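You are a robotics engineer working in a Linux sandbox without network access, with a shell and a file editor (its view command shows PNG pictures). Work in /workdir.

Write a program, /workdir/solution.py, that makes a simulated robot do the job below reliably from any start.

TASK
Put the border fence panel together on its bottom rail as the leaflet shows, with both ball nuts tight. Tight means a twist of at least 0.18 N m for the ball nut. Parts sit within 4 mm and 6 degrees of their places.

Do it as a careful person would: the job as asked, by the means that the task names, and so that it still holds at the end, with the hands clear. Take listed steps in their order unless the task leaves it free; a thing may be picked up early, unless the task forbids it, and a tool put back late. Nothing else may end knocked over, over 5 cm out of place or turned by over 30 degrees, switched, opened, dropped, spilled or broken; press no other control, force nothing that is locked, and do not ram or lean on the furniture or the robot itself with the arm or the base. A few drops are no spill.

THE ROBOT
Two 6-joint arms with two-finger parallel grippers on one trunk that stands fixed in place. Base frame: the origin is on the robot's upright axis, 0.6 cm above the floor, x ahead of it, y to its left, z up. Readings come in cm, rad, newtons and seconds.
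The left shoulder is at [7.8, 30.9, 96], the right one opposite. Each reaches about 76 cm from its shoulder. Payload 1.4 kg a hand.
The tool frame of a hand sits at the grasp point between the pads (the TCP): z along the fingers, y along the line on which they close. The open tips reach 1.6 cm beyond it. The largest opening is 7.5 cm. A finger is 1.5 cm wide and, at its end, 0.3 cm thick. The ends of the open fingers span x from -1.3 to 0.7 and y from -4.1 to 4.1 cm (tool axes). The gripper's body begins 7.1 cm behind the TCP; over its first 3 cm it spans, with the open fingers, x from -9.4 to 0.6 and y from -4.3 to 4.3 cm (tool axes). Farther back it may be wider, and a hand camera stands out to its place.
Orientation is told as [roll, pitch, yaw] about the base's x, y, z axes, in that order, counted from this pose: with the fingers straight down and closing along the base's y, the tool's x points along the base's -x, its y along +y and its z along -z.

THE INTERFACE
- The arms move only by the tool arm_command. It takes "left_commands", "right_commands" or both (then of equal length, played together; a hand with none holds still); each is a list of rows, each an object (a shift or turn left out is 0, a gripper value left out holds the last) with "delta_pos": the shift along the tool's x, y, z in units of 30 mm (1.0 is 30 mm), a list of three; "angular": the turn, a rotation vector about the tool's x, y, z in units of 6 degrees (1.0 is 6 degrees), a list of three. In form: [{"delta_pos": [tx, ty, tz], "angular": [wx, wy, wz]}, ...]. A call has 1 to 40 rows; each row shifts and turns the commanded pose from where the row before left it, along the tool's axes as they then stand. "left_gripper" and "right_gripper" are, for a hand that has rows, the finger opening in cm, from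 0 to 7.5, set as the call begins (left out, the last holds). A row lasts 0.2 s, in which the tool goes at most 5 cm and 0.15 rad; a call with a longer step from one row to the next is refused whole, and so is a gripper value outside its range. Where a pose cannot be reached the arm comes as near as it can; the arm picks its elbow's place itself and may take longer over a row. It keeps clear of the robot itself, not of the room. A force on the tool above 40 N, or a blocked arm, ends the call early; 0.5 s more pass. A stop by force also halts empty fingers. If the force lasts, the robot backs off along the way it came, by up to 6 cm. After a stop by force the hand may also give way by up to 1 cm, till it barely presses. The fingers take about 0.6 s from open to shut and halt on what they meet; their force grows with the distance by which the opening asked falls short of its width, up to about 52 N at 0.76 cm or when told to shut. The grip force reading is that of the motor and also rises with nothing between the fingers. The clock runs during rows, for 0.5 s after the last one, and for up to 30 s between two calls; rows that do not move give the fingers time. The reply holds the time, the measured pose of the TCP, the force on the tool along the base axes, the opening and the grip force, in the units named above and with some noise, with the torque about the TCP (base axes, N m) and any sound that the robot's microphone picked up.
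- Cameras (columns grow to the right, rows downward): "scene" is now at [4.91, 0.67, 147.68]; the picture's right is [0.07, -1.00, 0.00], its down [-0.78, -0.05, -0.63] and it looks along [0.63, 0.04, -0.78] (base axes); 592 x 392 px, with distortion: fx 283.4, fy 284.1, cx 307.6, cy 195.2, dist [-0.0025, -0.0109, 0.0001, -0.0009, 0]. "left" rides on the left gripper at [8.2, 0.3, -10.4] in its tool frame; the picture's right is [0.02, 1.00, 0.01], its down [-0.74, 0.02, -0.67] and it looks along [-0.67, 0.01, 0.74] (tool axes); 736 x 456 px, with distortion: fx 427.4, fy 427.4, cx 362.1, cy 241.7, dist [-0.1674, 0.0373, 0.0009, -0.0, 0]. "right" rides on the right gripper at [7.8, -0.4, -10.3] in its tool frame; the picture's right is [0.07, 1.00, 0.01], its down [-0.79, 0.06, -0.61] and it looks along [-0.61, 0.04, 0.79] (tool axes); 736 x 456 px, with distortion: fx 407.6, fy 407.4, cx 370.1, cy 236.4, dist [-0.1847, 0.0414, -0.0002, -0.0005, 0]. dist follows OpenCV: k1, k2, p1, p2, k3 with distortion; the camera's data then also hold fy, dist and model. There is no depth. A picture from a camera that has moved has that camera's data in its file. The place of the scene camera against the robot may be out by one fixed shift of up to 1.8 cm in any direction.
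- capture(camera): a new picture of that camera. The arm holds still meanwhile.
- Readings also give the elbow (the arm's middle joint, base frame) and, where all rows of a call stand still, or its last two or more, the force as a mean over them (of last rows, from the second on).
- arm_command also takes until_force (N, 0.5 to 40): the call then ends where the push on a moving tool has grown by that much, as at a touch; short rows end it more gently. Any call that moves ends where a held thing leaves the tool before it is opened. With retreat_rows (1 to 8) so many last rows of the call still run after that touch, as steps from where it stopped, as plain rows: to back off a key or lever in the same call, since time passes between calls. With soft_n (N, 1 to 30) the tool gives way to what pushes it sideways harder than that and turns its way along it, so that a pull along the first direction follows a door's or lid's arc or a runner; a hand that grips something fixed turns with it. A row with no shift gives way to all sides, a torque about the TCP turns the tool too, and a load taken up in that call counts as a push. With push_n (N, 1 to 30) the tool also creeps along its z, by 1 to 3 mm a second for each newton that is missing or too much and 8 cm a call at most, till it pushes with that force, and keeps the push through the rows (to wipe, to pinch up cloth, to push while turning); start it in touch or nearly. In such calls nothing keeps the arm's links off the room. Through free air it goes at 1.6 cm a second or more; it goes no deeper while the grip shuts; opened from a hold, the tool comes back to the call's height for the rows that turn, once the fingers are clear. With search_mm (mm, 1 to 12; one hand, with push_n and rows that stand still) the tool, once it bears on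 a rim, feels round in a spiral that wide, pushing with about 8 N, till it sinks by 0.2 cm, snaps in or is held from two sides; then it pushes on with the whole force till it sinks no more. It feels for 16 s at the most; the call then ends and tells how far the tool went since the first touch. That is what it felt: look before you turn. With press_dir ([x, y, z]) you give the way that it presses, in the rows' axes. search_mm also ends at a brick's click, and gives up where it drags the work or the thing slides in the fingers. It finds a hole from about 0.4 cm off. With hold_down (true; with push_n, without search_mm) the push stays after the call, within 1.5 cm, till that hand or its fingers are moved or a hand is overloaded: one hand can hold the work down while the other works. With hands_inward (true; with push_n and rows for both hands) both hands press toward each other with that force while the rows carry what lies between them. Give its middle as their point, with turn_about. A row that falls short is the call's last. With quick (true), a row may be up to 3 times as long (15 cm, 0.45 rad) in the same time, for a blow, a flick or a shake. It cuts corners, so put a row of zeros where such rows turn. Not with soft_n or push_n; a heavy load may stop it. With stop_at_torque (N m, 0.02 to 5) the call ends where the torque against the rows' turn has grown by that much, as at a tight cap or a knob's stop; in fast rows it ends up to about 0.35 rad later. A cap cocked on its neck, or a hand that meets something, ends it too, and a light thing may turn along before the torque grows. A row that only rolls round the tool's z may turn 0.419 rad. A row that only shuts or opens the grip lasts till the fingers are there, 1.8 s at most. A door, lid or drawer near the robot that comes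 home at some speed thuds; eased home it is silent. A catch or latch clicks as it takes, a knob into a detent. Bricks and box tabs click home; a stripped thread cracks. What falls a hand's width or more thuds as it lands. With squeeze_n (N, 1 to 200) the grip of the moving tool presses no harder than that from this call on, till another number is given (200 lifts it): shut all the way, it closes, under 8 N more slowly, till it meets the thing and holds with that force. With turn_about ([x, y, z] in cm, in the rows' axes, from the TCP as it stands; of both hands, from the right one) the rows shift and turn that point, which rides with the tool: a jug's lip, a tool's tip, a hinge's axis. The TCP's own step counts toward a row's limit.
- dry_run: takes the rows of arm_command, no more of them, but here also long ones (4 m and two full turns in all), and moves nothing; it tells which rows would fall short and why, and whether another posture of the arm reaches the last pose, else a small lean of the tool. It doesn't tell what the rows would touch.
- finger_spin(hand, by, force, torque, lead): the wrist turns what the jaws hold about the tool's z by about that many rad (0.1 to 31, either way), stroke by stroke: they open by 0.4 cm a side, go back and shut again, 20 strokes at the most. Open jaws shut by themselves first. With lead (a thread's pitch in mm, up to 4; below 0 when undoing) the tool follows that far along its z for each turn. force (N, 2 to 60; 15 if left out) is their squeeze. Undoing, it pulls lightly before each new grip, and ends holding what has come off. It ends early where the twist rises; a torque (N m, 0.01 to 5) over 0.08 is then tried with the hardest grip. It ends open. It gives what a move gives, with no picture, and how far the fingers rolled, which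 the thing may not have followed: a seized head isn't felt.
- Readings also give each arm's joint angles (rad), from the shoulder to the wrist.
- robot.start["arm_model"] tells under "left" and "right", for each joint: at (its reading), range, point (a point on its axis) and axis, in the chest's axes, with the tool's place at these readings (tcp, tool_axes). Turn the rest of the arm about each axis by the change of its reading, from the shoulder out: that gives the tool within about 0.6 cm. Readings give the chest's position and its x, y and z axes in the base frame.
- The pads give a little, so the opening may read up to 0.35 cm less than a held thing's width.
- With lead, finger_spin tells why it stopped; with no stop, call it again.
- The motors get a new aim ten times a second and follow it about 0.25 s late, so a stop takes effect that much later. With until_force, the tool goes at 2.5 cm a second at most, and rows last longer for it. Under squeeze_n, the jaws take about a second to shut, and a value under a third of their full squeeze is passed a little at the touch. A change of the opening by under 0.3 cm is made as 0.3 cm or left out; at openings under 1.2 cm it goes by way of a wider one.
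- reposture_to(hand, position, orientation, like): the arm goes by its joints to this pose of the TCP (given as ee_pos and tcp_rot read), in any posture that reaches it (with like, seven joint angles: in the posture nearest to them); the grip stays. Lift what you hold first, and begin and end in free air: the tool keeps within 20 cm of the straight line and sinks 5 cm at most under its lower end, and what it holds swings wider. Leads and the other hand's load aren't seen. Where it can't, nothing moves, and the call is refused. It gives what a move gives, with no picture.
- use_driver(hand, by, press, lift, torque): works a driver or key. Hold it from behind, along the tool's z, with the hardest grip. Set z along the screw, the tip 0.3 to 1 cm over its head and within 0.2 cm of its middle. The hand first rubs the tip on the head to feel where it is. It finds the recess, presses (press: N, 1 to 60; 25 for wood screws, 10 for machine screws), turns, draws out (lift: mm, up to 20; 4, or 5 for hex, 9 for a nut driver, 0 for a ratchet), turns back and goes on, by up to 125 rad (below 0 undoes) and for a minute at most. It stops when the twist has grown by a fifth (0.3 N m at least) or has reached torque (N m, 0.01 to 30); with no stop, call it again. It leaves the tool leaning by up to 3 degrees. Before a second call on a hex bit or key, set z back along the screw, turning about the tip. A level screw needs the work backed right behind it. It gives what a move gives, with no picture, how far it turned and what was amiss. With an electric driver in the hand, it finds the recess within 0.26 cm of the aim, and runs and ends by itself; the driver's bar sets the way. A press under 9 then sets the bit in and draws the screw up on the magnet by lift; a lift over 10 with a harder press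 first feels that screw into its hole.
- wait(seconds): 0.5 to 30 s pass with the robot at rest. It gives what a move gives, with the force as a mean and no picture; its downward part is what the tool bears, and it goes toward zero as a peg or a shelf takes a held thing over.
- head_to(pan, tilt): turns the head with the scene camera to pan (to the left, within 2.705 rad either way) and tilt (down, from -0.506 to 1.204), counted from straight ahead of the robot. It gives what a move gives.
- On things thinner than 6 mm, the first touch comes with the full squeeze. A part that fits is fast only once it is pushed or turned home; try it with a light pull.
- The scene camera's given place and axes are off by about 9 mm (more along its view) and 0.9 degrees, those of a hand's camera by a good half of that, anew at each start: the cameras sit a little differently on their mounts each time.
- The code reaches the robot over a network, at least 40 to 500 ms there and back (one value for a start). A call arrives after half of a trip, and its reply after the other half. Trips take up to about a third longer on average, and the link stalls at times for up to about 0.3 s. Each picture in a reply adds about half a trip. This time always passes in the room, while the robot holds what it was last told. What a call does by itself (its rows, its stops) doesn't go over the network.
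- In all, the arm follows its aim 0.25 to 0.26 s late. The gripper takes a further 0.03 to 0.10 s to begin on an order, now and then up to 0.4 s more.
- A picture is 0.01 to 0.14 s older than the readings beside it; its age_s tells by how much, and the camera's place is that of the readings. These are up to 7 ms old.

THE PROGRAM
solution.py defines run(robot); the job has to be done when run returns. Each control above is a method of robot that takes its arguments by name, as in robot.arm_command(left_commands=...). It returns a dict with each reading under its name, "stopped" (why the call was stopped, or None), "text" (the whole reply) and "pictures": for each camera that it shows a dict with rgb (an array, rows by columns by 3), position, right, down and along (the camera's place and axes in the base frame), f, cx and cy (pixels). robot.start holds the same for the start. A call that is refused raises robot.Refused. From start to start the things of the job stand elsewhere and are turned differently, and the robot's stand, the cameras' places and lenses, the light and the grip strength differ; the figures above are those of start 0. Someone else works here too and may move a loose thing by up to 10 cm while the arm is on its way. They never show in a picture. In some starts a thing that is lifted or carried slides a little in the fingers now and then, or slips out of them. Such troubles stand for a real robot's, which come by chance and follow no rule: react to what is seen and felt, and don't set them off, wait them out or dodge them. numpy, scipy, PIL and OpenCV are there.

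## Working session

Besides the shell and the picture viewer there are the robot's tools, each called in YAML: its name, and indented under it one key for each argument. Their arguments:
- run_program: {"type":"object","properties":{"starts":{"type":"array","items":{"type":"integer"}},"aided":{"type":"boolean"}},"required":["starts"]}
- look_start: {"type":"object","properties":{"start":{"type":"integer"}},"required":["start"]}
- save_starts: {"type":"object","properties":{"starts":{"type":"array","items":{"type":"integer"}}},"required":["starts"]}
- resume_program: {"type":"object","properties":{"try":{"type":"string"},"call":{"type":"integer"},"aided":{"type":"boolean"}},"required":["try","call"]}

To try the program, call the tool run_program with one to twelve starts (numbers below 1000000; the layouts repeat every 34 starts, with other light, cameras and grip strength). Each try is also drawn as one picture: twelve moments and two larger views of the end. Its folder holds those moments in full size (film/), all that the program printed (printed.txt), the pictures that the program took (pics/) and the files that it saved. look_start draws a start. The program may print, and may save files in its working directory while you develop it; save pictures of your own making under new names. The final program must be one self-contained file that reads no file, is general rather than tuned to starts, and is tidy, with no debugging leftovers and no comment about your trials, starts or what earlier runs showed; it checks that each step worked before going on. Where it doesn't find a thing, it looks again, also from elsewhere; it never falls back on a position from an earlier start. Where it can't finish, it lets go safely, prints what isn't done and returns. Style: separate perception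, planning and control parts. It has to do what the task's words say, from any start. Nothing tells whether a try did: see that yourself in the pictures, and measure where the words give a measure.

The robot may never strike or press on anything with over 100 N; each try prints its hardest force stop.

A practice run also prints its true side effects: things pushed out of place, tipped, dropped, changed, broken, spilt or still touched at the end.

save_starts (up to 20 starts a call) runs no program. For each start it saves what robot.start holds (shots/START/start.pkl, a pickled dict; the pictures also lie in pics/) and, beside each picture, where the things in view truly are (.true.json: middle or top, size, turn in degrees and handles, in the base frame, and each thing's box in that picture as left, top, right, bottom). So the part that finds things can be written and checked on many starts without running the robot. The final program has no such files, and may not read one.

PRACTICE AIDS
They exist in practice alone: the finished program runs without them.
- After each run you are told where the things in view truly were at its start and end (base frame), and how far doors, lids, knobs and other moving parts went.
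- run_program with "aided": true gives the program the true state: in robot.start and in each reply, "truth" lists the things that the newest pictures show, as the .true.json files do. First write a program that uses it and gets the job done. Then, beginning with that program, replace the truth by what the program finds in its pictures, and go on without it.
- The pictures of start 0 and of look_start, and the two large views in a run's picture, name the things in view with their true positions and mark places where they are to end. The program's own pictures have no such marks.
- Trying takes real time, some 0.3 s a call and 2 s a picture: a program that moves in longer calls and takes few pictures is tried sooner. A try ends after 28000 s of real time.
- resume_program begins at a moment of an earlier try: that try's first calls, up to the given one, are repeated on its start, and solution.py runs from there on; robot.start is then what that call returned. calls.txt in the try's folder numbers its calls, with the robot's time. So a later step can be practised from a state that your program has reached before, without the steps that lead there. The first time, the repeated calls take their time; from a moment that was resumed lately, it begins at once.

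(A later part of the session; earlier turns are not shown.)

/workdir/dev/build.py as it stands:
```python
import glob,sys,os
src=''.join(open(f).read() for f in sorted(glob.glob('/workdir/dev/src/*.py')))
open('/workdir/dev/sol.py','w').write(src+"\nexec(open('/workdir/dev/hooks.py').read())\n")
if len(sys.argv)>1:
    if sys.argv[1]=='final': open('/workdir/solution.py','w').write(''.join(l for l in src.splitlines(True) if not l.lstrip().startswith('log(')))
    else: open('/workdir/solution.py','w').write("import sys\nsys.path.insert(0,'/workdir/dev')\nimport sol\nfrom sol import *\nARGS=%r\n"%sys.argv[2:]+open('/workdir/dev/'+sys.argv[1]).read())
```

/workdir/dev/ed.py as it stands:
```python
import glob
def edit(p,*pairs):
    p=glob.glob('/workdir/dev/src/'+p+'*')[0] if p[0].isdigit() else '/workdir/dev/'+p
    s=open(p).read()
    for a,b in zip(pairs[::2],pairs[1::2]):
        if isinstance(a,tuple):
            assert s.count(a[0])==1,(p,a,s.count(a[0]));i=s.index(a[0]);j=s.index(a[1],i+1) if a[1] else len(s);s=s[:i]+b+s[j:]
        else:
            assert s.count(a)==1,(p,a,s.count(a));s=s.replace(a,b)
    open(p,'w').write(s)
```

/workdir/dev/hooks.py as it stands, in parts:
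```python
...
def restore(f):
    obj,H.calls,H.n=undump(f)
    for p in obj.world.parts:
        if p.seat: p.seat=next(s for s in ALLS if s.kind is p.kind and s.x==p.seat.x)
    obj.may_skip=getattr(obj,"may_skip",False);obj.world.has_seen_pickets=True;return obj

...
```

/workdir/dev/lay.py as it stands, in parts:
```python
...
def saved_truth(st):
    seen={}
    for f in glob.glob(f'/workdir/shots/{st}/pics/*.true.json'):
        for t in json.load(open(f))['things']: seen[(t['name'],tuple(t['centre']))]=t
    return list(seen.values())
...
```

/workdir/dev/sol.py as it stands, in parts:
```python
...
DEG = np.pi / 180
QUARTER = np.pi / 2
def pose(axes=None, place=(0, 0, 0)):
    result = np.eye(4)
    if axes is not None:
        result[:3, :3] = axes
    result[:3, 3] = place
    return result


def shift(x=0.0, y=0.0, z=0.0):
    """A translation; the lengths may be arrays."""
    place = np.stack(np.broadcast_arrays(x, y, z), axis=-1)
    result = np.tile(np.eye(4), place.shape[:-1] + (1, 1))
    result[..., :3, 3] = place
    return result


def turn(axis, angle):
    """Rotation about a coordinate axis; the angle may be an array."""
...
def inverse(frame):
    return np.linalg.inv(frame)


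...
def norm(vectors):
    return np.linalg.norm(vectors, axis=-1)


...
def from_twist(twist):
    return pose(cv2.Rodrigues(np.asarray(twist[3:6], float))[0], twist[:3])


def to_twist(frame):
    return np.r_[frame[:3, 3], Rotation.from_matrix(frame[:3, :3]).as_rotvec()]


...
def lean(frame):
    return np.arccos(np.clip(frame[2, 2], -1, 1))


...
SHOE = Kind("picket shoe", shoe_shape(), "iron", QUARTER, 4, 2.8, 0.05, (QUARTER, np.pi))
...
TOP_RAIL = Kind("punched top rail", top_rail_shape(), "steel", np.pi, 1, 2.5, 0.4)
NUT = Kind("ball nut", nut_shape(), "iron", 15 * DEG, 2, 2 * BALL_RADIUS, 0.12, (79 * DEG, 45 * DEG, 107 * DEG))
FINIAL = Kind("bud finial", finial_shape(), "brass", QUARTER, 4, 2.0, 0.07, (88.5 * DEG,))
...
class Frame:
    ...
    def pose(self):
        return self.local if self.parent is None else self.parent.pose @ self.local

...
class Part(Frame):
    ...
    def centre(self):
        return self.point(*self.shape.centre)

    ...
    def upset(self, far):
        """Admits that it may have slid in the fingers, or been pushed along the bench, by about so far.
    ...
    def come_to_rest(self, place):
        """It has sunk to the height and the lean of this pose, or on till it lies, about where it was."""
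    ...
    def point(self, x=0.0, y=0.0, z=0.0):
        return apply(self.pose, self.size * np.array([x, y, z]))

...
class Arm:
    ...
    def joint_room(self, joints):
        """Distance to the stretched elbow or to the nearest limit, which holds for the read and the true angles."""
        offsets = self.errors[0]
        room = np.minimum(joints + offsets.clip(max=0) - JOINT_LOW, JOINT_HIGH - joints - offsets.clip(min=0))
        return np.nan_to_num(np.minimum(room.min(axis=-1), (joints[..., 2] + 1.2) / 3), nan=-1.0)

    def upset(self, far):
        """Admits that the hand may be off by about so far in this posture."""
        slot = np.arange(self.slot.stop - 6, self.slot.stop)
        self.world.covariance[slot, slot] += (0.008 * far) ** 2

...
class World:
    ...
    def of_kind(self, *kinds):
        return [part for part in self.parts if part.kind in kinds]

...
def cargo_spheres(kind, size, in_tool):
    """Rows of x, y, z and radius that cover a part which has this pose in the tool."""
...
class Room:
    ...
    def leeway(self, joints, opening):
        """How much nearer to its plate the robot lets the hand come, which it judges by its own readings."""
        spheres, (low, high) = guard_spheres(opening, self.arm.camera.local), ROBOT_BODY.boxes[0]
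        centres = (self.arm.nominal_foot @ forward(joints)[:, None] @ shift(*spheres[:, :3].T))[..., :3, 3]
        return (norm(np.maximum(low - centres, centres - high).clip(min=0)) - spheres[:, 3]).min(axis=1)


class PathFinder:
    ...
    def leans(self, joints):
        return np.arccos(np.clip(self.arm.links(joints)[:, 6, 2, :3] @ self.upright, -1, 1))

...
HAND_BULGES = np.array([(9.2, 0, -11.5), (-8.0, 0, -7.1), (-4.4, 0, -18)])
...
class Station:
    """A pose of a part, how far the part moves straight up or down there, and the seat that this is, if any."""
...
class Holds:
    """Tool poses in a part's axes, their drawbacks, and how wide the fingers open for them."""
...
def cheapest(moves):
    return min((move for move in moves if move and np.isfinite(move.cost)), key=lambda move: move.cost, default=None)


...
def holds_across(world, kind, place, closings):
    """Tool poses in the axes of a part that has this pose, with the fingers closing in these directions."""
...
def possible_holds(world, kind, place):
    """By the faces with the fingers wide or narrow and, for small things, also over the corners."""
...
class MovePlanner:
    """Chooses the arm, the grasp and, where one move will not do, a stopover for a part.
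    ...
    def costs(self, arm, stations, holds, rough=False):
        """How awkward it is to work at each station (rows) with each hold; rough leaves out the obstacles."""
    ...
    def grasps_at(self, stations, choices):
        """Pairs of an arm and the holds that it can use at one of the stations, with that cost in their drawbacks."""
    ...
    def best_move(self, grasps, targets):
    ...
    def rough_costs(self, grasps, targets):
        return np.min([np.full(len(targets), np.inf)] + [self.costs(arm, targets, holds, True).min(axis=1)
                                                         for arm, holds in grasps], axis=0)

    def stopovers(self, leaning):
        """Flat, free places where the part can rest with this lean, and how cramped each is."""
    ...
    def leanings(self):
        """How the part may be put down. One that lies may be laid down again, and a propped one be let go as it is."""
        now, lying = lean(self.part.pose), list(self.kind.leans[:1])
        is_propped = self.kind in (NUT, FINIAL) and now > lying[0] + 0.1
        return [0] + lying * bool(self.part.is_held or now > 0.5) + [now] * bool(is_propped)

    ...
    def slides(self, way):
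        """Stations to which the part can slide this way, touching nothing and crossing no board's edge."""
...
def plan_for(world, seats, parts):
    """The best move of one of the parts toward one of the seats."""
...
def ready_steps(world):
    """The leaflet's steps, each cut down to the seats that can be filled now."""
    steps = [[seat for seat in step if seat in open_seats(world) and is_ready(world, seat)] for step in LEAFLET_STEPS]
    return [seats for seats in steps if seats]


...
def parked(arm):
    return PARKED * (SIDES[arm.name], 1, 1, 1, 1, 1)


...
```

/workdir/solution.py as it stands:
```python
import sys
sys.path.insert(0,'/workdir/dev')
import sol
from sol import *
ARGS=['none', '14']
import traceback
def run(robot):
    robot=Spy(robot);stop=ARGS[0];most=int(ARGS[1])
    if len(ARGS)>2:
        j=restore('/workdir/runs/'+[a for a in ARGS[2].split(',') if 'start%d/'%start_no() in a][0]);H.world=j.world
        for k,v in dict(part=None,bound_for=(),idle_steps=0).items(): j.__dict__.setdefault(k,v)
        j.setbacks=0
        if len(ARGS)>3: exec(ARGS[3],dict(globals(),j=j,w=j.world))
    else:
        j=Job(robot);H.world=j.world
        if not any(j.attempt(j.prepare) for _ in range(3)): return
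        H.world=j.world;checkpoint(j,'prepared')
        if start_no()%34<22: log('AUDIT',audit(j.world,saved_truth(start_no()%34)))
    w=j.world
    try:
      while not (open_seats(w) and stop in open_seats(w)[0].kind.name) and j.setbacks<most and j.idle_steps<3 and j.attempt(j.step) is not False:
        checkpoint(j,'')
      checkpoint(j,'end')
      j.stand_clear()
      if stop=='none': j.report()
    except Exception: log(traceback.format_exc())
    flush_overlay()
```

```bash
cd /workdir/dev; export OMP_NUM_THREADS=1; python3 - <<'E'
from ed import edit
edit('50','0.3 + self.leeway(joints, opening))','0.3 + self.leeway(joints, opening) / 2)','2 * self.leeway(joints, opening))','0.25 + self.leeway(joints, opening) / 2)')
E
python3 build.py; grep -h "PUT picket shoe" ../runs/*/log.txt | grep -o "tilt [0-9.]*" | awk '$2>20' | sort | uniq -c; python3 - <<'E'
from sol import *
for s in range(34):
    print(*[(s,t['name'][-4:],t['tilt']) for t in saved_truth(s) if 'shoe' in t['name'] and t['tilt']>3],end='')
j=restore('/workdir/runs/048_start28/ck_181.pkl');w=j.world
p=[p for p in w.of_kind(SHOE) if not p.seat and lean(p.pose)>.5][0];print(p.centre,lean(p.pose)/DEG)
pl=MovePlanner(w,p)
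for L in (50,122,180):
  so,cr=pl.stopovers(L*DEG);pl0=so[0].pose
  poses,db=holds_across(w,SHOE,pl0,[pl0[:3,1]]);T=pl0@poses;tilt=np.round(np.arctan2(-T[:,2,0],-T[:,2,2])/DEG)
  c=np.min([pl.costs(a,so,Holds(poses,db*0,4.2)) for a in w.arms.values()],axis=0)
  print(L,' '.join('%d:%d/%d'%(t,(x<3).sum(),np.isfinite(x).sum()) for t,x in zip(tilt,c.T) if np.isfinite(x).any()))
E
```

```text
(6, 'shoe', 21)(10, 'shoe', 29)(13, 'shoe', 24)(23, 'shoe', 19)(32, 'shoe', 23)[35.19 13.12 75.12] 90.22582159385435
50 -32:43/43 -26:53/53 -20:55/55 -14:59/59 -8:59/61 -2:65/65 4:67/68 10:65/65 16:68/68 22:74/74 28:70/70 34:65/66 40:61/64 46:52/53 52:3/3
122 -38:2/2 -32:38/38 -26:50/52 -20:54/54 -14:58/58 -8:63/65 -2:67/68 4:71/72 10:71/72 16:76/77 22:76/76 28:71/71 34:70/72 40:67/68 46:62/63 52:4/5
180 -38:2/2 -32:37/38 -26:48/48 -20:54/54 -14:60/60 -8:70/73 -2:73/74 4:80/80 10:80/80 16:81/82 22:84/86 28:77/79 34:74/74 40:64/64 46:51/53
```

```bash
cd /workdir/dev; export OMP_NUM_THREADS=1; python3 - <<'E'
from ed import edit
edit('10','''def wrap(angle''','''def spin(frame):
    """How far a leaning frame is turned about its own z, counted from where its x points downhill."""
    return np.arctan2(frame[2, 1], -frame[2, 0])


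def wrap(angle''',
'''    the grip, its mass in kg, and the leans in which it can lie besides standing upright."""''',
'''    the grip, its mass in kg, the leans in which it can lie, and those in which it may be propped."""''',
'''    leans: tuple = ()
''','''    leans: tuple = ()
    props: tuple = ()
''',
'''lowest]) @ turned
''','''lowest]) @ turned

    def settled(self, place, size):
        """The pose into which it tips when it is let go in this one."""
        leaning, spun = min((0, *self.leans), key=lambda each: abs(each - lean(place))), turn(Z, spin(place))
        return place @ inverse(self.resting(lean(place), size) @ spun) @ self.resting(leaning, size) @ spun
''','0.05, (QUARTER, np.pi))','0.05, (QUARTER, 122 * DEG, np.pi))','(79 * DEG, 45 * DEG, 107 * DEG))','(79 * DEG,), (45 * DEG, 107 * DEG))')
edit('30','''    spin = 0.0015 + 0.005 * norm(sight) / shape.extent[0] ** 2
    floor = np.diag(np.square([0.012] * 3 + [0.0015, 0.0015, spin, 0.002]))''','''    yaw = 0.0015 + 0.005 * norm(sight) / shape.extent[0] ** 2
    floor = np.diag(np.square([0.012] * 3 + [0.0015, 0.0015, yaw, 0.002]))''',
('''        """It has sunk to the height and the lean''','''    def point('''),'''        """It has sunk to the height and the lean of this pose, and tipped on from there, about where it was."""
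        middle = shift(*self.centre)
        offset = to_twist(inverse(middle) @ self.pose @ inverse(place) @ middle)
        resting = self.kind.settled(middle @ from_twist(offset * (1, 1, 0, 0, 0, 1)) @ inverse(middle) @ place, self.size)
        self.local = inverse(self.parent.pose) @ resting
        self.upset(0.3 * abs(offset[Z]) + abs(lean(resting) - lean(place)))

''')
edit('40','(0, *kind.leans * may_lie)','(0, *(kind.leans + kind.props) * may_lie)')
edit('52','''FIRST_TURNS =''','''TIPS_UPRIGHT = 44 * DEG
FIRST_TURNS =''',
'''def spine_of(kind):''','''def lowest_bulge(tools):
    """The height of the lowest of the hand's camera, body and wrist."""
    return (tools[..., Z, :3] @ HAND_BULGES.T + tools[..., Z, 3:]).min(axis=-1)


def spine_of(kind):''',
'''attitudes[(attitudes[:, Z, :3] @ HAND_BULGES.T + attitudes[:, Z, 3:]).min(axis=1) > 1]''','''attitudes[lowest_bulge(attitudes) > 1]''',
'''        lowest = (tools[..., 2, :3] @ HAND_BULGES.T + tools[..., 2, 3:]).min(axis=-1)
        room = arm.joint_room(joints).min(axis=2) * (lowest > ''','''        room = arm.joint_room(joints).min(axis=2) * (lowest_bulge(tools) > ''',
'''        """Flat, free places where the part can rest with this lean, and how cramped each is."""''','''        """Flat, free places where the part can be let go with this lean, and how cramped each is."""''',
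'''(1000, 1.0) if kind is TOP_RAIL else (150, 2.5)''','''(1000, 1.0) if kind is TOP_RAIL else (400 if kind is SHOE and leaning > 1 else 150, 2.5)''',
'''        spheres = cargo_spheres(kind, world.size, np.eye(4))
''','''        spins = random.normal(spin(self.part.pose), 0.4 / (np.sin(lean(self.part.pose)) + 0.01), len(spots))
        places = places @ turn(Z, spins - wrap(spins, kind.period))
        spheres = cargo_spheres(kind, world.size, np.eye(4))
''',
('''    def leanings(self)''','''    def slides(self'''),'''    def leanings(self):
        """How the part may be let go: upright, lying again, propped as it is or, if a shoe, so that it tips upright."""
        now, lying = lean(self.part.pose), list(self.kind.leans)
        if self.kind is SHOE:
            return [0] + [TIPS_UPRIGHT / 2, TIPS_UPRIGHT, *lying[int(now > 100 * DEG):]] * bool(now > TIPS_UPRIGHT)
        is_propped = self.kind in (NUT, FINIAL) and now > 0.7 and abs(now - lying[0]) > 0.1
        return [0] + lying * bool(self.part.is_held or now > 0.5) + [now] * bool(is_propped)

    def onward_grasps(self, place, targets):
        """The grasps that take the part on from a pose like this: to a target or, if a shoe lies, nearer to upright."""
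        holds = possible_holds(self.world, self.kind, place)[0]
        if self.kind is not SHOE or lean(place) < TIPS_UPRIGHT:
            return self.grasps_at(targets, [holds])
        nearer = SHOE.resting(SHOE.leans[1] if lean(place) > 3 else TIPS_UPRIGHT, self.world.size)
        usable = lowest_bulge(nearer @ holds.poses) > 2.3
        holds = Holds(holds.poses[usable], holds.drawbacks[usable] + 2 * lean(place) ** 2 / np.pi, holds.opening)
        return [(arm, holds) for arm in self.rooms if usable.any()]

    def by_stopover(self, targets):
        """The first of two moves that bring the part to one of the targets, with the cost of both."""
        moves, kind, size = [], self.kind, self.world.size
        for leaning in self.leanings():
            stopovers, cramped = self.stopovers(leaning)
            if not stopovers or moves and cheapest(moves).cost < 2:
                continue
            rests = [Station(kind.settled(each.pose @ turn(Z, -spin(each.pose)), size), each.rise) for each in stopovers]
            onward, dead_end = self.onward_grasps(rests[0].pose, targets), 15 * bool(targets) + 5 * leaning
            rough = cramped + self.rough_costs(self.grasps, stopovers) + np.minimum(self.rough_costs(onward, rests), dead_end)
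            for rank, index in enumerate(np.argsort(rough)[:min(np.isfinite(rough).sum(), 40)]):
                move = self.best_move(self.grasps, [stopovers[index]])
                if move:
                    second, tipping = self.best_move(onward, [rests[index]]), abs(leaning - lean(rests[0].pose))
                    move.cost += 1 + tipping + 0.3 * cramped[index] + (min(second.cost, dead_end) if second else dead_end)
                    moves.append(move)
                if moves and cheapest(moves).cost < 1 + 0.3 * rank:
                    break
        return cheapest(moves)

''')
E
python3 build.py; cat > n6.py <<'E'
# offline righting of shoes
from sol import *
import sys
def sim(w,p):
    out=[];t=time.time()
    for k in range(8):
        m=plan_for(w,ready_steps(w)[0],[p])
        if not m: out.append('NONE');break
        out.append('%s%s %.1f ->%s l%d'%('DRAG '*m.is_shove,m.arm.name[0],m.cost,'seat' if m.target.seat else m.target.pose[:2,3].astype(int),lean(m.target.pose)/DEG))
        if m.target.seat: break
        p.local=inverse(p.parent.pose)@m.target.pose;p.come_to_rest(m.target.pose)
    return ' | '.join(out)+' %.0fs'%(time.time()-t)
f=sys.argv[1];rnd=np.random.default_rng(1)
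for k in range(int(sys.argv[2])):
    w=restore('/workdir/runs/'+f).world
    for a in w.arms.values(): a.joints=a.command=parked(a)
    p=[p for p in w.of_kind(SHOE) if not p.seat and lean(p.pose)>.5][0]
    if k:
        so,_=MovePlanner(w,p).stopovers(SHOE.leans[k%3]);p.local=inverse(p.parent.pose)@so[0].pose
    p.setbacks=0;print(p.centre[:2].round(),int(lean(p.pose)/DEG),sim(w,p),flush=True)
E
ls ../runs/048_start29 | grep ck_ | tr '\n' ' '; python3 n6.py 048_start28/ck_181.pkl 7
```

```text
ck_106.pkl ck_129.pkl ck_139.pkl ck_151.pkl ck_166.pkl ck_177.pkl ck_192.pkl ck_208.pkl ck_213.pkl ck_231.pkl ck_237.pkl ck_251.pkl ck_285.pkl ck_297.pkl ck_320.pkl ck_334.pkl ck_359.pkl ck_372.pkl ck_385.pkl ck_392.pkl ck_398.pkl ck_404.pkl ck_69.pkl ck_82.pkl [35. 13.] 90 l 1.8 ->[37 -5] l44 | r 0.0 ->seat l0 1s
[39.  2.] 121 r 2.1 ->[ 44 -16] l44 | r 0.0 ->seat l0 2s
[ 54. -57.] 180 r 3.9 ->[ 40 -12] l121 | l 1.8 ->[40 -9] l44 | r 0.0 ->seat l0 3s
[24. 58.] 90 l 1.8 ->[34  9] l44 | r 0.0 ->seat l0 1s
[ 55. -43.] 121 r 1.8 ->[ 37 -14] l44 | r 0.0 ->seat l0 1s
[34. 62.] 180 l 3.9 ->[37 -4] l121 | r 1.8 ->[ 38 -16] l44 | r 0.0 ->seat l0 4s
[31. 47.] 90 l 1.8 ->[41 -5] l44 | r 0.0 ->seat l0 1s
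```

```bash
cd /workdir/dev && cp -r src src_v8 && python3 build.py && wc -l src/*.py && ls && cat h5.py && cat g1.py
```

```text
   474 src/10_model.py
   272 src/20_outline.py
   597 src/30_belief.py
   395 src/40_finder.py
   162 src/50_plan.py
   422 src/52_moves.py
    92 src/53_order.py
   154 src/55_views.py
   209 src/60_driver.py
   107 src/65_eyes.py
   398 src/70_skills.py
   214 src/80_job.py
  3496 total
J
L
R
S
__pycache__
a1.py
a2.py
a3.py
a4.py
a5.py
a6.py
a7.py
base.py
build.py
crop.py
d1.py
d2.py
draw.py
e1.py
e10.py
e11.py
e12.py
e13.py
e14.py
e15.py
e2.py
e3.py
e4.py
e5.py
e6.py
e7.py
e8.py
e9.py
ed.py
f1.py
f2.py
f3.py
g1.py
g2.py
g3.py
g4.py
g5.py
g6.py
h1.py
h10.py
h11.py
h2.py
h3.py
h4.py
h5.py
h6.py
h7.py
h8.py
h9.py
hooks.py
k1.py
k2.py
k3.py
lay.py
m1.py
m2.py
m3.py
m4.py
m5.py
m6.py
m7.py
m8.py
n1.py
n2.py
n3.py
n4.py
n5.py
n6.py
rawlib.py
sh2.py
sh3.py
sheet.py
sol.py
sol_v1.py
src
src_v1
src_v2
src_v3
src_v4
src_v5
src_v6
src_v7
src_v8
t.py
t1.py
t11.py
t12.py
t13.py
t2.py
t3.py
t4.py
t5.py
t6.py
t7.py
t8.py
t9.py
vis0.py
# offline run of the whole plan: h5.py moved(0/1) starts..
from sol import *
import sys
mv=int(sys.argv[1])
for st in map(int,sys.argv[2:]):
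    w=world_of(st);rnd=np.random.default_rng(st+100*mv);t0=time.time()
    for a in w.arms.values(): a.joints=a.command=parked(a)
    for k in range(200*bool(mv)):
        an=rnd.uniform(0,6.28);T=shift(*rnd.uniform(4,10)*np.r_[np.cos(an),np.sin(an)])@w.rail.pose@turn(Z,rnd.uniform(-.2,.2))
        sp=apply(T,np.r_[ring(0,2,6.5,x=14),ring(0,2,6.5,x=-14),np.outer(np.linspace(-15,15,9),(1,0,0))])
        if w.inside_boards(sp).max()<0 and min(norm((sp-p.centre)[:,:2]).min() for p in w.parts if p.is_loose)>3: w.rail.local=inverse(w.table.pose)@T;break
    while len(w.of_kind(NUT))<2:
        c=np.r_[rnd.uniform(25,75),rnd.uniform(-65,20),0];c[2]=w.support(c)
        if w.inside_bench(c)>2 and abs(w.inside_boards(c))>1.8 and norm(c[:2]-(6,-30))<66 and Room(w,None,(),False).gaps((c+3*UP)[None],0,1)[0]>2.95 and min(norm((c-p.centre)[:2]) for p in w.parts)>5 and apply(inverse(w.rail.pose),c)[1]<18:
            Part(w,NUT,shift(*c)@turn(Z,rnd.uniform(0,6.28))@NUT.resting(NUT.leans[0],w.size),w.table).certainty=SURE
    out=[];skip=False
    for k in range(50):
        if not open_seats(w): break
        m=next_move(w,False) or next_move(w,False)
        if not m:
            kind=ready_steps(w)[0][0].kind;m=next_move(w,True)
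            if not skip or not m: out.append('%s %s%s'%('SKIP' if m else 'NONE',kind.name,[p.centre[:2].round() for p in w.of_kind(kind) if not p.seat]));skip=True
            if not m: break
        p=m.part;p.setbacks+=.25*(not m.target.seat)
        if not m.target.seat or m.cost>3: out.append('%s%s %s %.1f %s->%s'%('DRAG '*m.is_shove,p.kind.name.split()[-1],m.arm.name[0],m.cost,p.centre[:2].astype(int),'seat' if m.target.seat else m.target.pose[:2,3].astype(int)))
        p.seat=m.target.seat;p.local=inverse(p.parent.pose)@(w.on_rail(p.seat.x,p.seat.z) if p.seat else m.target.pose)
    print(st,w.rail.centre[:2].astype(int),'%.0fs'%(time.time()-t0),' | '.join(o for o in out if not(o.startswith('nut') and float(o.split()[2])<5))[:600],flush=True)
import sys
from rawlib import *
def scene_of(st):
    if os.path.exists(f'/workdir/runs/020_start{st}'):
        w,pic,_,_=raw(f'020_start{st}/',0) if 0 else raw2(f'/workdir/runs/020_start{st}')
        w0=w;w=World();s=pickle.load(open(f'/workdir/shots/{st}/start.pkl','rb'))
        for h in SIDES: w.arms[h]=Arm(w,h,s,s['pictures'][h]);w.arms[h].joints=w.arms[h].command=w0.arms[h].joints
    else:
        s=pickle.load(open(f'/workdir/shots/{st}/start.pkl','rb'));w=World()
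        for h in SIDES: w.arms[h]=Arm(w,h,s,s['pictures'][h])
        pic=Picture(s['pictures']['scene'])
    w.head=Frame(w,pic.told_pose,[1.1,1.1,1.3,.01,.01,.01]);return w,pic
def raw2(d):
    d=undump(d+'/raw/000.pkl');m=dict(d['meta']);m['rgb']=cv2.imdecode(d['png'],1);return d['world'],Picture(m),0,0
def scene_world(st):
    w,pic=scene_of(st)
    t=time.time();f=Finder(w,pic,w.head);f.find_fixtures();t1=time.time()
    if w.rail and not os.environ.get('FIX'): f.find_parts()
    return w,pic,f,(t1-t,time.time()-t1)
if __name__=='__main__':
  ims=[]
  for st in map(int,sys.argv[1:]):
    H.labels={};w,pic,f,ts=scene_world(st);tr=saved_truth(st);r=[t for t in tr if t['name']=='bottom rail'][0]
    out=[]
    if w.rail:
        off=np.array(r['centre'])-w.rail.centre;used=set()
        for t in tr if not os.environ.get('FIX') else []:
            p=min(w.of_kind(BOTTOM_RAIL,*LOOSE_KINDS),key=lambda p:norm(p.centre+off-t['centre']));dd=norm(p.centre+off-t['centre'])
            if dd>2.5: out.append('MISS %s %s'%(t['name'].split()[-1],np.round(t['centre'][:2])))
            else:
                used.add(p)
                if p.kind.name!=t['name']: out.append('%s as %s'%(t['name'],p.kind.name))
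                elif abs(lean(p.pose)/DEG-t['tilt'])>25: out.append('%s lean %.0f'%(t['name'],lean(p.pose)/DEG))
        out+=['+%s%s %s'%(p.kind.name.split()[-1],'' if p.kind in FIXTURES else p.centre[:2].round(),H.labels[p][1]) for p in w.parts if p not in used and p.kind not in FIXTURES]
    print(st,'%.0f+%.0fs k %.3f/%.3f'%(*ts,w.size,r['size'][0]/32),'; '.join(out),flush=True)
    im=overlay(w,pic,w.head,things=w.parts,zoom=2,labels=H.labels)
    for lo,hi in w.cloth_boxes(): cv2.line(im,*[tuple((2*f.pixels(np.array([lo[0]+1.2,y,w.bench]))).astype(int)) for y in(lo[1],hi[1])],(255,0,255))
    if getattr(w,'front',None) is not None: cv2.line(im,*[tuple((2*f.pixels(apply(w.front,(x,0,0)))).astype(int)) for x in(-50,50)],(0,255,255))
    im=im[60:660,100:1100].copy();cv2.putText(im,str(st),(5,25),0,.8,(0,255,255),2);ims.append(im)
  n=2 if len(ims)<7 else 3
  while len(ims)%n: ims.append(ims[0]*0)
  im=np.vstack([np.hstack(ims[i:i+n]) for i in range(0,len(ims),n)])
  cv2.imwrite('/workdir/tmp/a.png',im if n==2 else cv2.resize(im,None,fx=.66,fy=.66,interpolation=cv2.INTER_AREA))
```

```bash
cd /workdir; ls runs | tail -30
```

```text
046_start45
046_start46
046_start53
046_start54
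046_start55
046_start68
046_start8
046_start9
047_start39
047_start40
047_start43
047_start48
047_start49
047_start51
047_start52
047_start69
047_start71
047_start72
048_start22
048_start23
048_start24
048_start25
048_start26
048_start27
048_start28
048_start29
048_start30
048_start31
048_start32
048_start33
```

```bash
cd /workdir/dev && export OMP_NUM_THREADS=1; (timeout 560 python3 g1.py 0 1 2 3 4 5 6 7 8 9 10 > /workdir/tmp/g1a.txt 2>&1 &); timeout 560 python3 g1.py 11 12 13 14 15 16 17 18 19 20 21 > /workdir/tmp/g1b.txt 2>&1; sleep 5; cut -c1-260 /workdir/tmp/g1a.txt /workdir/tmp/g1b.txt
```

```text
0 3+3s k 1.006/0.988 MISS picket [50. 31.]; twisted picket as plain picket; twisted picket as plain picket; +picket[51. 33.] 0.71/1; +nut[ 66. -21.] 0.93/0; +nut[ 35. -33.] 0.97/0; +shoe[ 83. -59.] 0.73/0
1 3+5s k 1.049/1.034 picket shoe as ball nut; twisted picket as plain picket; +nut[ 34. -14.] 0.95/0; +nut[55. -6.] 0.97/0; +shoe[ 58. -19.] 0.71/2
2 3+4s k 1.027/1.019 picket shoe as ball nut; +nut[ 40. -45.] 0.92/0; +nut[ 21. -57.] 0.98/0; +nut[70. 23.] 0.87/0
3 4+3s k 0.962/0.938 picket shoe as ball nut; picket shoe as ball nut; +finial[ 71. -40.] 0.96/0; +nut[ 58. -40.] 0.88/0; +nut[ 77. -45.] 0.64/0
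4 3+6s k 0.968/0.944 picket shoe as ball nut; MISS shoe [48. 47.]; MISS picket [43. 42.]; MISS picket [42. 38.]; MISS picket [42. 32.]; MISS post [33. 36.]; +post[52. 50.] 0.80/3; +picket[ 42. -15.] 0.89/8; +picket[ 43. -14.] 0.91/4; +picket[64.  7.] 0.83/12; 
5 3+3s k 0.999/0.991 picket shoe as ball nut; +nut[ 30. -33.] 0.99/1; +nut[ 50. -47.] 0.97/0; +shoe[ 68. -60.] 0.59/4
6 3+5s k 1.028/1.025 picket shoe as ball nut; MISS shoe [44. 43.]; +nut[ 59. -46.] 0.98/0; +shoe[ 38. -17.] 0.71/1; +nut[25. 38.] 0.62/0; +shoe[ 75. -52.] 0.64/5
7 3+3s k 0.995/0.959 plain picket as twisted picket; picket shoe as ball nut; picket shoe as ball nut; +nut[ 28. -17.] 1.00/0; +nut[ 51. -46.] 0.98/0; +shoe[ 62. -65.] 0.64/5
8 3+4s k 1.031/1.041 plain picket as twisted picket; picket shoe as ball nut; picket shoe as ball nut; +nut[ 33. -34.] 0.98/0; +nut[ 65. -21.] 0.97/0; +shoe[20. 49.] 0.52/4
9 3+5s k 1.006/1.028 twisted picket as plain picket; +nut[ 37. -44.] 0.98/0; +nut[ 63. -36.] 0.88/0; +shoe[ 72. -41.] 0.57/0
10 3+4s k 1.023/1.016 picket shoe as ball nut; +nut[ 40. -29.] 0.95/0; +nut[ 35. -36.] 0.93/0; +shoe[ 75. -47.] 0.59/7
11 3+4s k 0.957/0.938 twisted picket as plain picket; bud finial lean 88; picket shoe as ball nut; MISS picket [55. 27.]; MISS finial [ 48. -38.]; plain picket as twisted picket; MISS finial [ 57. -21.]; MISS rail [ 51. -28.]; +picket[57. 27.] 0.78/22; +rail[7
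12 3+5s k 1.031/1.028 MISS finial [ 40. -41.]; MISS finial [ 47. -30.]; MISS rail [ 46. -35.]; +finial[ 40. -72.] 0.71/2; +finial[ 51. -65.] 0.71/0; +nut[ 56. -55.] 0.87/0; +nut[ 28. -55.] 0.80/2; +nut[ 71. -18.] 0.72/0
13 4+6s k 1.042/1.050 picket shoe as ball nut; +nut[ 37. -44.] 0.94/4; +nut[ 21. -26.] 0.81/1; +nut[21. 33.] 0.66/13
14 4+4s k 0.984/0.963 MISS shoe [46. 46.]; +nut[ 44. -39.] 0.97/0; +nut[ 69. -38.] 0.85/1; +shoe[54. 15.] 0.74/2; +nut[ 81. -38.] 0.77/0
15 3+5s k 0.973/0.934 MISS picket [46. 33.]; +picket[67. 26.] 0.90/4; +nut[ 57. -32.] 0.95/0; +nut[ 68. -37.] 0.94/0; +shoe[ 77. -44.] 0.59/0
16 3+4s k 1.012/0.984 +nut[ 51. -14.] 0.99/0; +nut[ 57. -53.] 0.91/0; +shoe[ 64. -56.] 0.57/0
17 3+5s k 0.974/0.950 MISS shoe [27. 76.]; twisted picket as plain picket; MISS shoe [36. 60.]; twisted picket as plain picket; MISS shoe [32. 67.]; MISS post [30. 61.]; +post[50. -3.] 0.88/8; +nut[ 53. -20.] 0.97/0; +nut[ 32. -22.] 0.96/0; +nut[39.  3.] 0.70/
18 3+3s k 0.997/0.975 picket shoe as ball nut; picket shoe as ball nut; twisted picket as plain picket; +nut[46. -0.] 0.65/0
19 3+4s k 1.030/1.056 MISS shoe [48. 55.]; picket shoe as ball nut; +nut[ 43. -29.] 0.92/1; +nut[32. -3.] 0.80/0; +shoe[59. 78.] 0.63/0; +nut[50. 80.] 0.65/0
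20 4+4s k 1.028/1.050 plain picket as twisted picket; twisted picket as plain picket; MISS picket [52. 35.]; +picket[54. 36.] 0.78/5; +nut[ 73. -29.] 0.94/1; +nut[67. -2.] 0.91/0; +shoe[ 78. -36.] 0.61/0
21 4+5s k 1.023/1.000 picket shoe as ball nut; +nut[ 29. -59.] 0.98/0; +nut[ 30. -27.] 0.98/0; +shoe[52. -1.] 0.79/11
```

```bash
cd /workdir/dev && cat build.py e7.py && cat src/80_job.py
```

```text
import glob,sys,os
src=''.join(open(f).read() for f in sorted(glob.glob('/workdir/dev/src/*.py')))
open('/workdir/dev/sol.py','w').write(src+"\nexec(open('/workdir/dev/hooks.py').read())\n")
if len(sys.argv)>1:
    if sys.argv[1]=='final': open('/workdir/solution.py','w').write(''.join(l for l in src.splitlines(True) if not l.lstrip().startswith('log(')))
    else: open('/workdir/solution.py','w').write("import sys\nsys.path.insert(0,'/workdir/dev')\nimport sol\nfrom sol import *\nARGS=%r\n"%sys.argv[2:]+open('/workdir/dev/'+sys.argv[1]).read())
import traceback
def run(robot):
    robot=Spy(robot);stop=ARGS[0];most=int(ARGS[1])
    if len(ARGS)>2:
        j=restore('/workdir/runs/'+[a for a in ARGS[2].split(',') if 'start%d/'%start_no() in a][0]);H.world=j.world
        for k,v in dict(part=None,bound_for=(),idle_steps=0).items(): j.__dict__.setdefault(k,v)
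        j.setbacks=0
        if len(ARGS)>3: exec(ARGS[3],dict(globals(),j=j,w=j.world))
    else:
        j=Job(robot);H.world=j.world
        if not any(j.attempt(j.prepare) for _ in range(3)): return
        H.world=j.world;checkpoint(j,'prepared')
        if start_no()%34<22: log('AUDIT',audit(j.world,saved_truth(start_no()%34)))
    w=j.world
    try:
      while not (open_seats(w) and stop in open_seats(w)[0].kind.name) and j.setbacks<most and j.idle_steps<3 and j.attempt(j.step) is not False:
        checkpoint(j,'')
      checkpoint(j,'end')
      j.stand_clear()
      if stop=='none': j.report()
    except Exception: log(traceback.format_exc())
    flush_overlay()


# =============================================================================
# Control: the job
# =============================================================================

MOST_SETBACKS_IN_ALL = 40
TROUBLES = (Setback, ArithmeticError, LookupError, ValueError)


class Job:
    def __init__(self, robot):
        self.robot, self.world = robot, World()
        self.part, self.bound_for, self.tries_in_grip = None, (), 0
        self.setbacks, self.idle_steps, self.may_skip = 0, 0, False

    def start_afresh(self):
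        """Forgets all but what the arms were last told."""
        start, former, self.world = self.robot.start, self.world.arms, World()
        for name in SIDES:
            arm = self.world.arms[name] = Arm(self.world, name, start, start["pictures"][name])
            arm.command = former.get(name, arm).command
        self.driver = Driver(self.robot, self.world)
        self.eyes = Eyes(self.robot, self.world, self.driver)
        self.hands = Hands(self.world, self.driver, self.eyes)
        self.driver.call("wait", seconds=0.5)

    def get_bearings(self):
        """Draws the arms in and aside, and finds the fixtures, turning the head if it must."""
        for arm in self.world.arms.values():
            drawn_in = np.r_[arm.joints[0], PARKED[1:]]
            self.driver.follow(arm, np.r_[np.linspace(arm.joints, drawn_in, 8), np.linspace(drawn_in, parked(arm), 14)])
        self.driver.call("wait", seconds=0.5)
        pan, tilt = self.robot.start["head pan, tilt"]
        for aside in (0.3, -0.3, 0):
            scene = self.eyes.overview()
            if not self.world.missing(*FIXTURES):
                return scene
            self.driver.call("head_to", pan=pan + aside, tilt=tilt)
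            self.world.head = None
        raise Setback("the bottom rail, the boards and the leaflet are not all to be seen")

    def calibrate(self, arm):
        """Learns the errors of an arm and its camera from views of the rail and of its own fingers."""
        world = self.world
        self.hands.park(world.other(arm))
        self.eyes.glance(arm, arm)
        for distances in ((28, 38), (20, 30), (18, 28)):
            last = unit(arm.camera.pose[:3, 3] - world.rail.centre)
            views = views_of_part(world, arm, world.rail, distances, lambda way: (way @ last < 0.88) & (way[:, 2] > 0.55))
            if self.hands.go_to_any(arm, views):
                self.eyes.glance(arm, world.rail, arm)

    def search(self, scene, most_views):
        """Looks round with the hands, and in between with the head, till the kit is complete."""
        world = self.world
        search, vain_views = Search(world, scene, world.clue), 0
        for _ in range(most_views):
            if not world.missing(*LOOSE_KINDS):
                break
            vain_views += not world.unsure
            if vain_views % 5 == 2 or len(world.of_kind(*BARS)) < 6 and vain_views < 2:
                self.overlook()
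                vain_views += 1
            arm, views = search.next_views()
            if self.hands.go_to_any(arm, views):
                self.eyes.look(arm)
                search.note_view(arm)
            else:
                self.hands.park(world.other(arm))
        world.clue = None

    def overlook(self):
        for arm in self.world.arms.values():
            self.hands.park(arm)
        return self.eyes.overview()

    def has_rail_moved(self):
        before = self.world.rail.centre
        self.overlook()
        return norm(self.world.rail.centre - before) > 0.5

    def prepare(self):
        self.start_afresh()
        scene = self.get_bearings()
        for arm in self.world.arms.values():
            self.calibrate(arm)
        if self.has_rail_moved():
            raise Setback("the bottom rail was moved while the arms took their bearings from it")
        self.attempt(functools.partial(self.search, scene, 25))
        return True

    def recover(self):
        """After a setback: lets an empty hand open, and takes the hands up from the work.
        If a hand has missed the bottom rail, either that or the hand is not where it was thought to be."""
        part = self.world.load
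        if part and self.hands.has_load(part.parent):
            self.driver.glide(part.parent, shift(z=2) @ part.parent.pose)
        elif part:
            self.world.lose(part)
            self.driver.grip(part.parent, part.kind.width + 1.5)
            self.hands.withdraw(part.parent, part.kind)
        arm, self.eyes.puzzled_arm = self.eyes.puzzled_arm, None
        if arm and not self.has_rail_moved():
            arm.foot.loosen(FOOT_SPREAD)
            self.calibrate(arm)

    def take_stock(self):
        """Looks for what has been moved or lost, and notes what has been found in its seat."""
        world = self.world
        self.eyes.overview()
        if world.clue is not None:
            self.search(self.overlook(), 12)
        for part, seat in itertools.product(world.parts, open_seats(world)):
            if part.is_loose and part.kind is seat.kind and part.certainty == SURE and seat.misfit(part) < 0.8:
                part.seat = seat
                part.ride_on(world.rail)

    def look_again(self):
        """With no move in sight: searches for what is missing, and has a new look at what is wanted next."""
        world = self.world
        self.search(self.overlook(), 15)
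        for part in world.of_kind(*(seat.kind for seat in ready_steps(world)[0])):
            if part.is_loose and part in world.parts:
                self.hands.inspect(part, world.nearest_arm(part.centre), anew=True)

    def carry_out(self, move):
        log('MOVE' + ' SHOVE' * move.is_shove, move.part.kind.name, move.arm.name, move.part.centre, 'cost %.1f' % move.cost, 'hold', move.hold[:3, 3], 'tilt %.0f' % (np.arccos(-move.hold[2, 2]) / DEG), 'open %.1f' % move.opening, move.target.seat.x if move.target.seat else move.target.pose[:3, 3])
        self.part, self.bound_for = move.part, move.seats
        self.tries_in_grip = (self.tries_in_grip + 1) * move.part.is_held
        move.part.setbacks += 0.25 * (not move.target.seat)
        if move.part.is_held:
            self.hands.put(move)
        elif move.is_shove:
            self.hands.shove(move)
        else:
            self.hands.pick(move)

    def move_for_load(self):
        """A small part that will not go on is put down, to be taken in a new grip."""
        world, part = self.world, self.world.load
        needs_new_grip = part.kind in SMALL_KINDS and self.tries_in_grip >= 2
        seats = [seat for seat in self.bound_for if is_ready(world, seat) and part.setbacks < MOST_SETBACKS]
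        return needs_new_grip and MovePlanner(world, part).plan([]) or seat_or_put_aside(world, seats, part)

    def step(self):
        """Does what is due next. Tells whether anything is left that can be done."""
        world, self.part = self.world, None
        if world.load:
            move = self.move_for_load()
        else:
            self.take_stock()
            self.part = next(iter(slack_nuts(world)), None)
            if self.part and self.part.setbacks < MOST_SETBACKS:
                self.hands.tighten(self.part)
                return True
            if not open_seats(world):
                return not self.passes_inspection()
            self.may_skip |= self.idle_steps > 1
            move = next_move(world, self.may_skip)
        self.idle_steps = 0 if move else self.idle_steps + 1
        if move:
            self.carry_out(move)
        elif not world.load:
            self.look_again()
        return self.idle_steps < 4

    def passes_inspection(self):
        """Looks at the finished panel with both hands. Tells whether every part is still in its seat."""
        for arm in self.world.arms.values():
            self.hands.park(self.world.other(arm))
            if self.hands.go_to_any(arm, views_of_part(self.world, arm, self.world.of_kind(TOP_RAIL)[0], (26, 40))):
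                self.eyes.look(arm)
        return not open_seats(self.world)

    def attempt(self, action):
        """Gives what the action gives, or None after a setback, from which it recovers."""
        try:
            return action()
        except TROUBLES as setback:
            print(f"Setback: {setback}.")
            log('SETBACK', setback if isinstance(setback, Setback) else __import__('traceback').format_exc())
            self.setbacks += 1
            if self.part:
                self.part.setbacks += 1
            with contextlib.suppress(*TROUBLES):
                self.recover()
        return None

    def work(self):
        if any(self.attempt(self.prepare) for _ in range(3)):
            while self.setbacks < MOST_SETBACKS_IN_ALL and self.attempt(self.step) is not False:
                pass

    def stand_clear(self):
        """Puts down what is still held, and takes the arms away."""
        if self.world.load:
            self.attempt(functools.partial(self.hands.give_up_load, self.world.load.parent))
        for arm in 2 * list(self.world.arms.values()):
            self.attempt(functools.partial(self.hands.park, arm))

    def report(self):
        undone = [f"the {seat.kind.name} at {seat.x:+.0f} cm is not in place" for seat in open_seats(self.world)]
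        undone += [f"the ball nut at {nut.seat.x:+.0f} cm is not tight" for nut in slack_nuts(self.world)]
        print(f"Not done: {'; '.join(undone)}." if undone else "The panel is together and both ball nuts are tight.")


def run(robot):
    job = Job(robot)
    try:
        job.work()
    finally:
        job.stand_clear()
        job.report()
```

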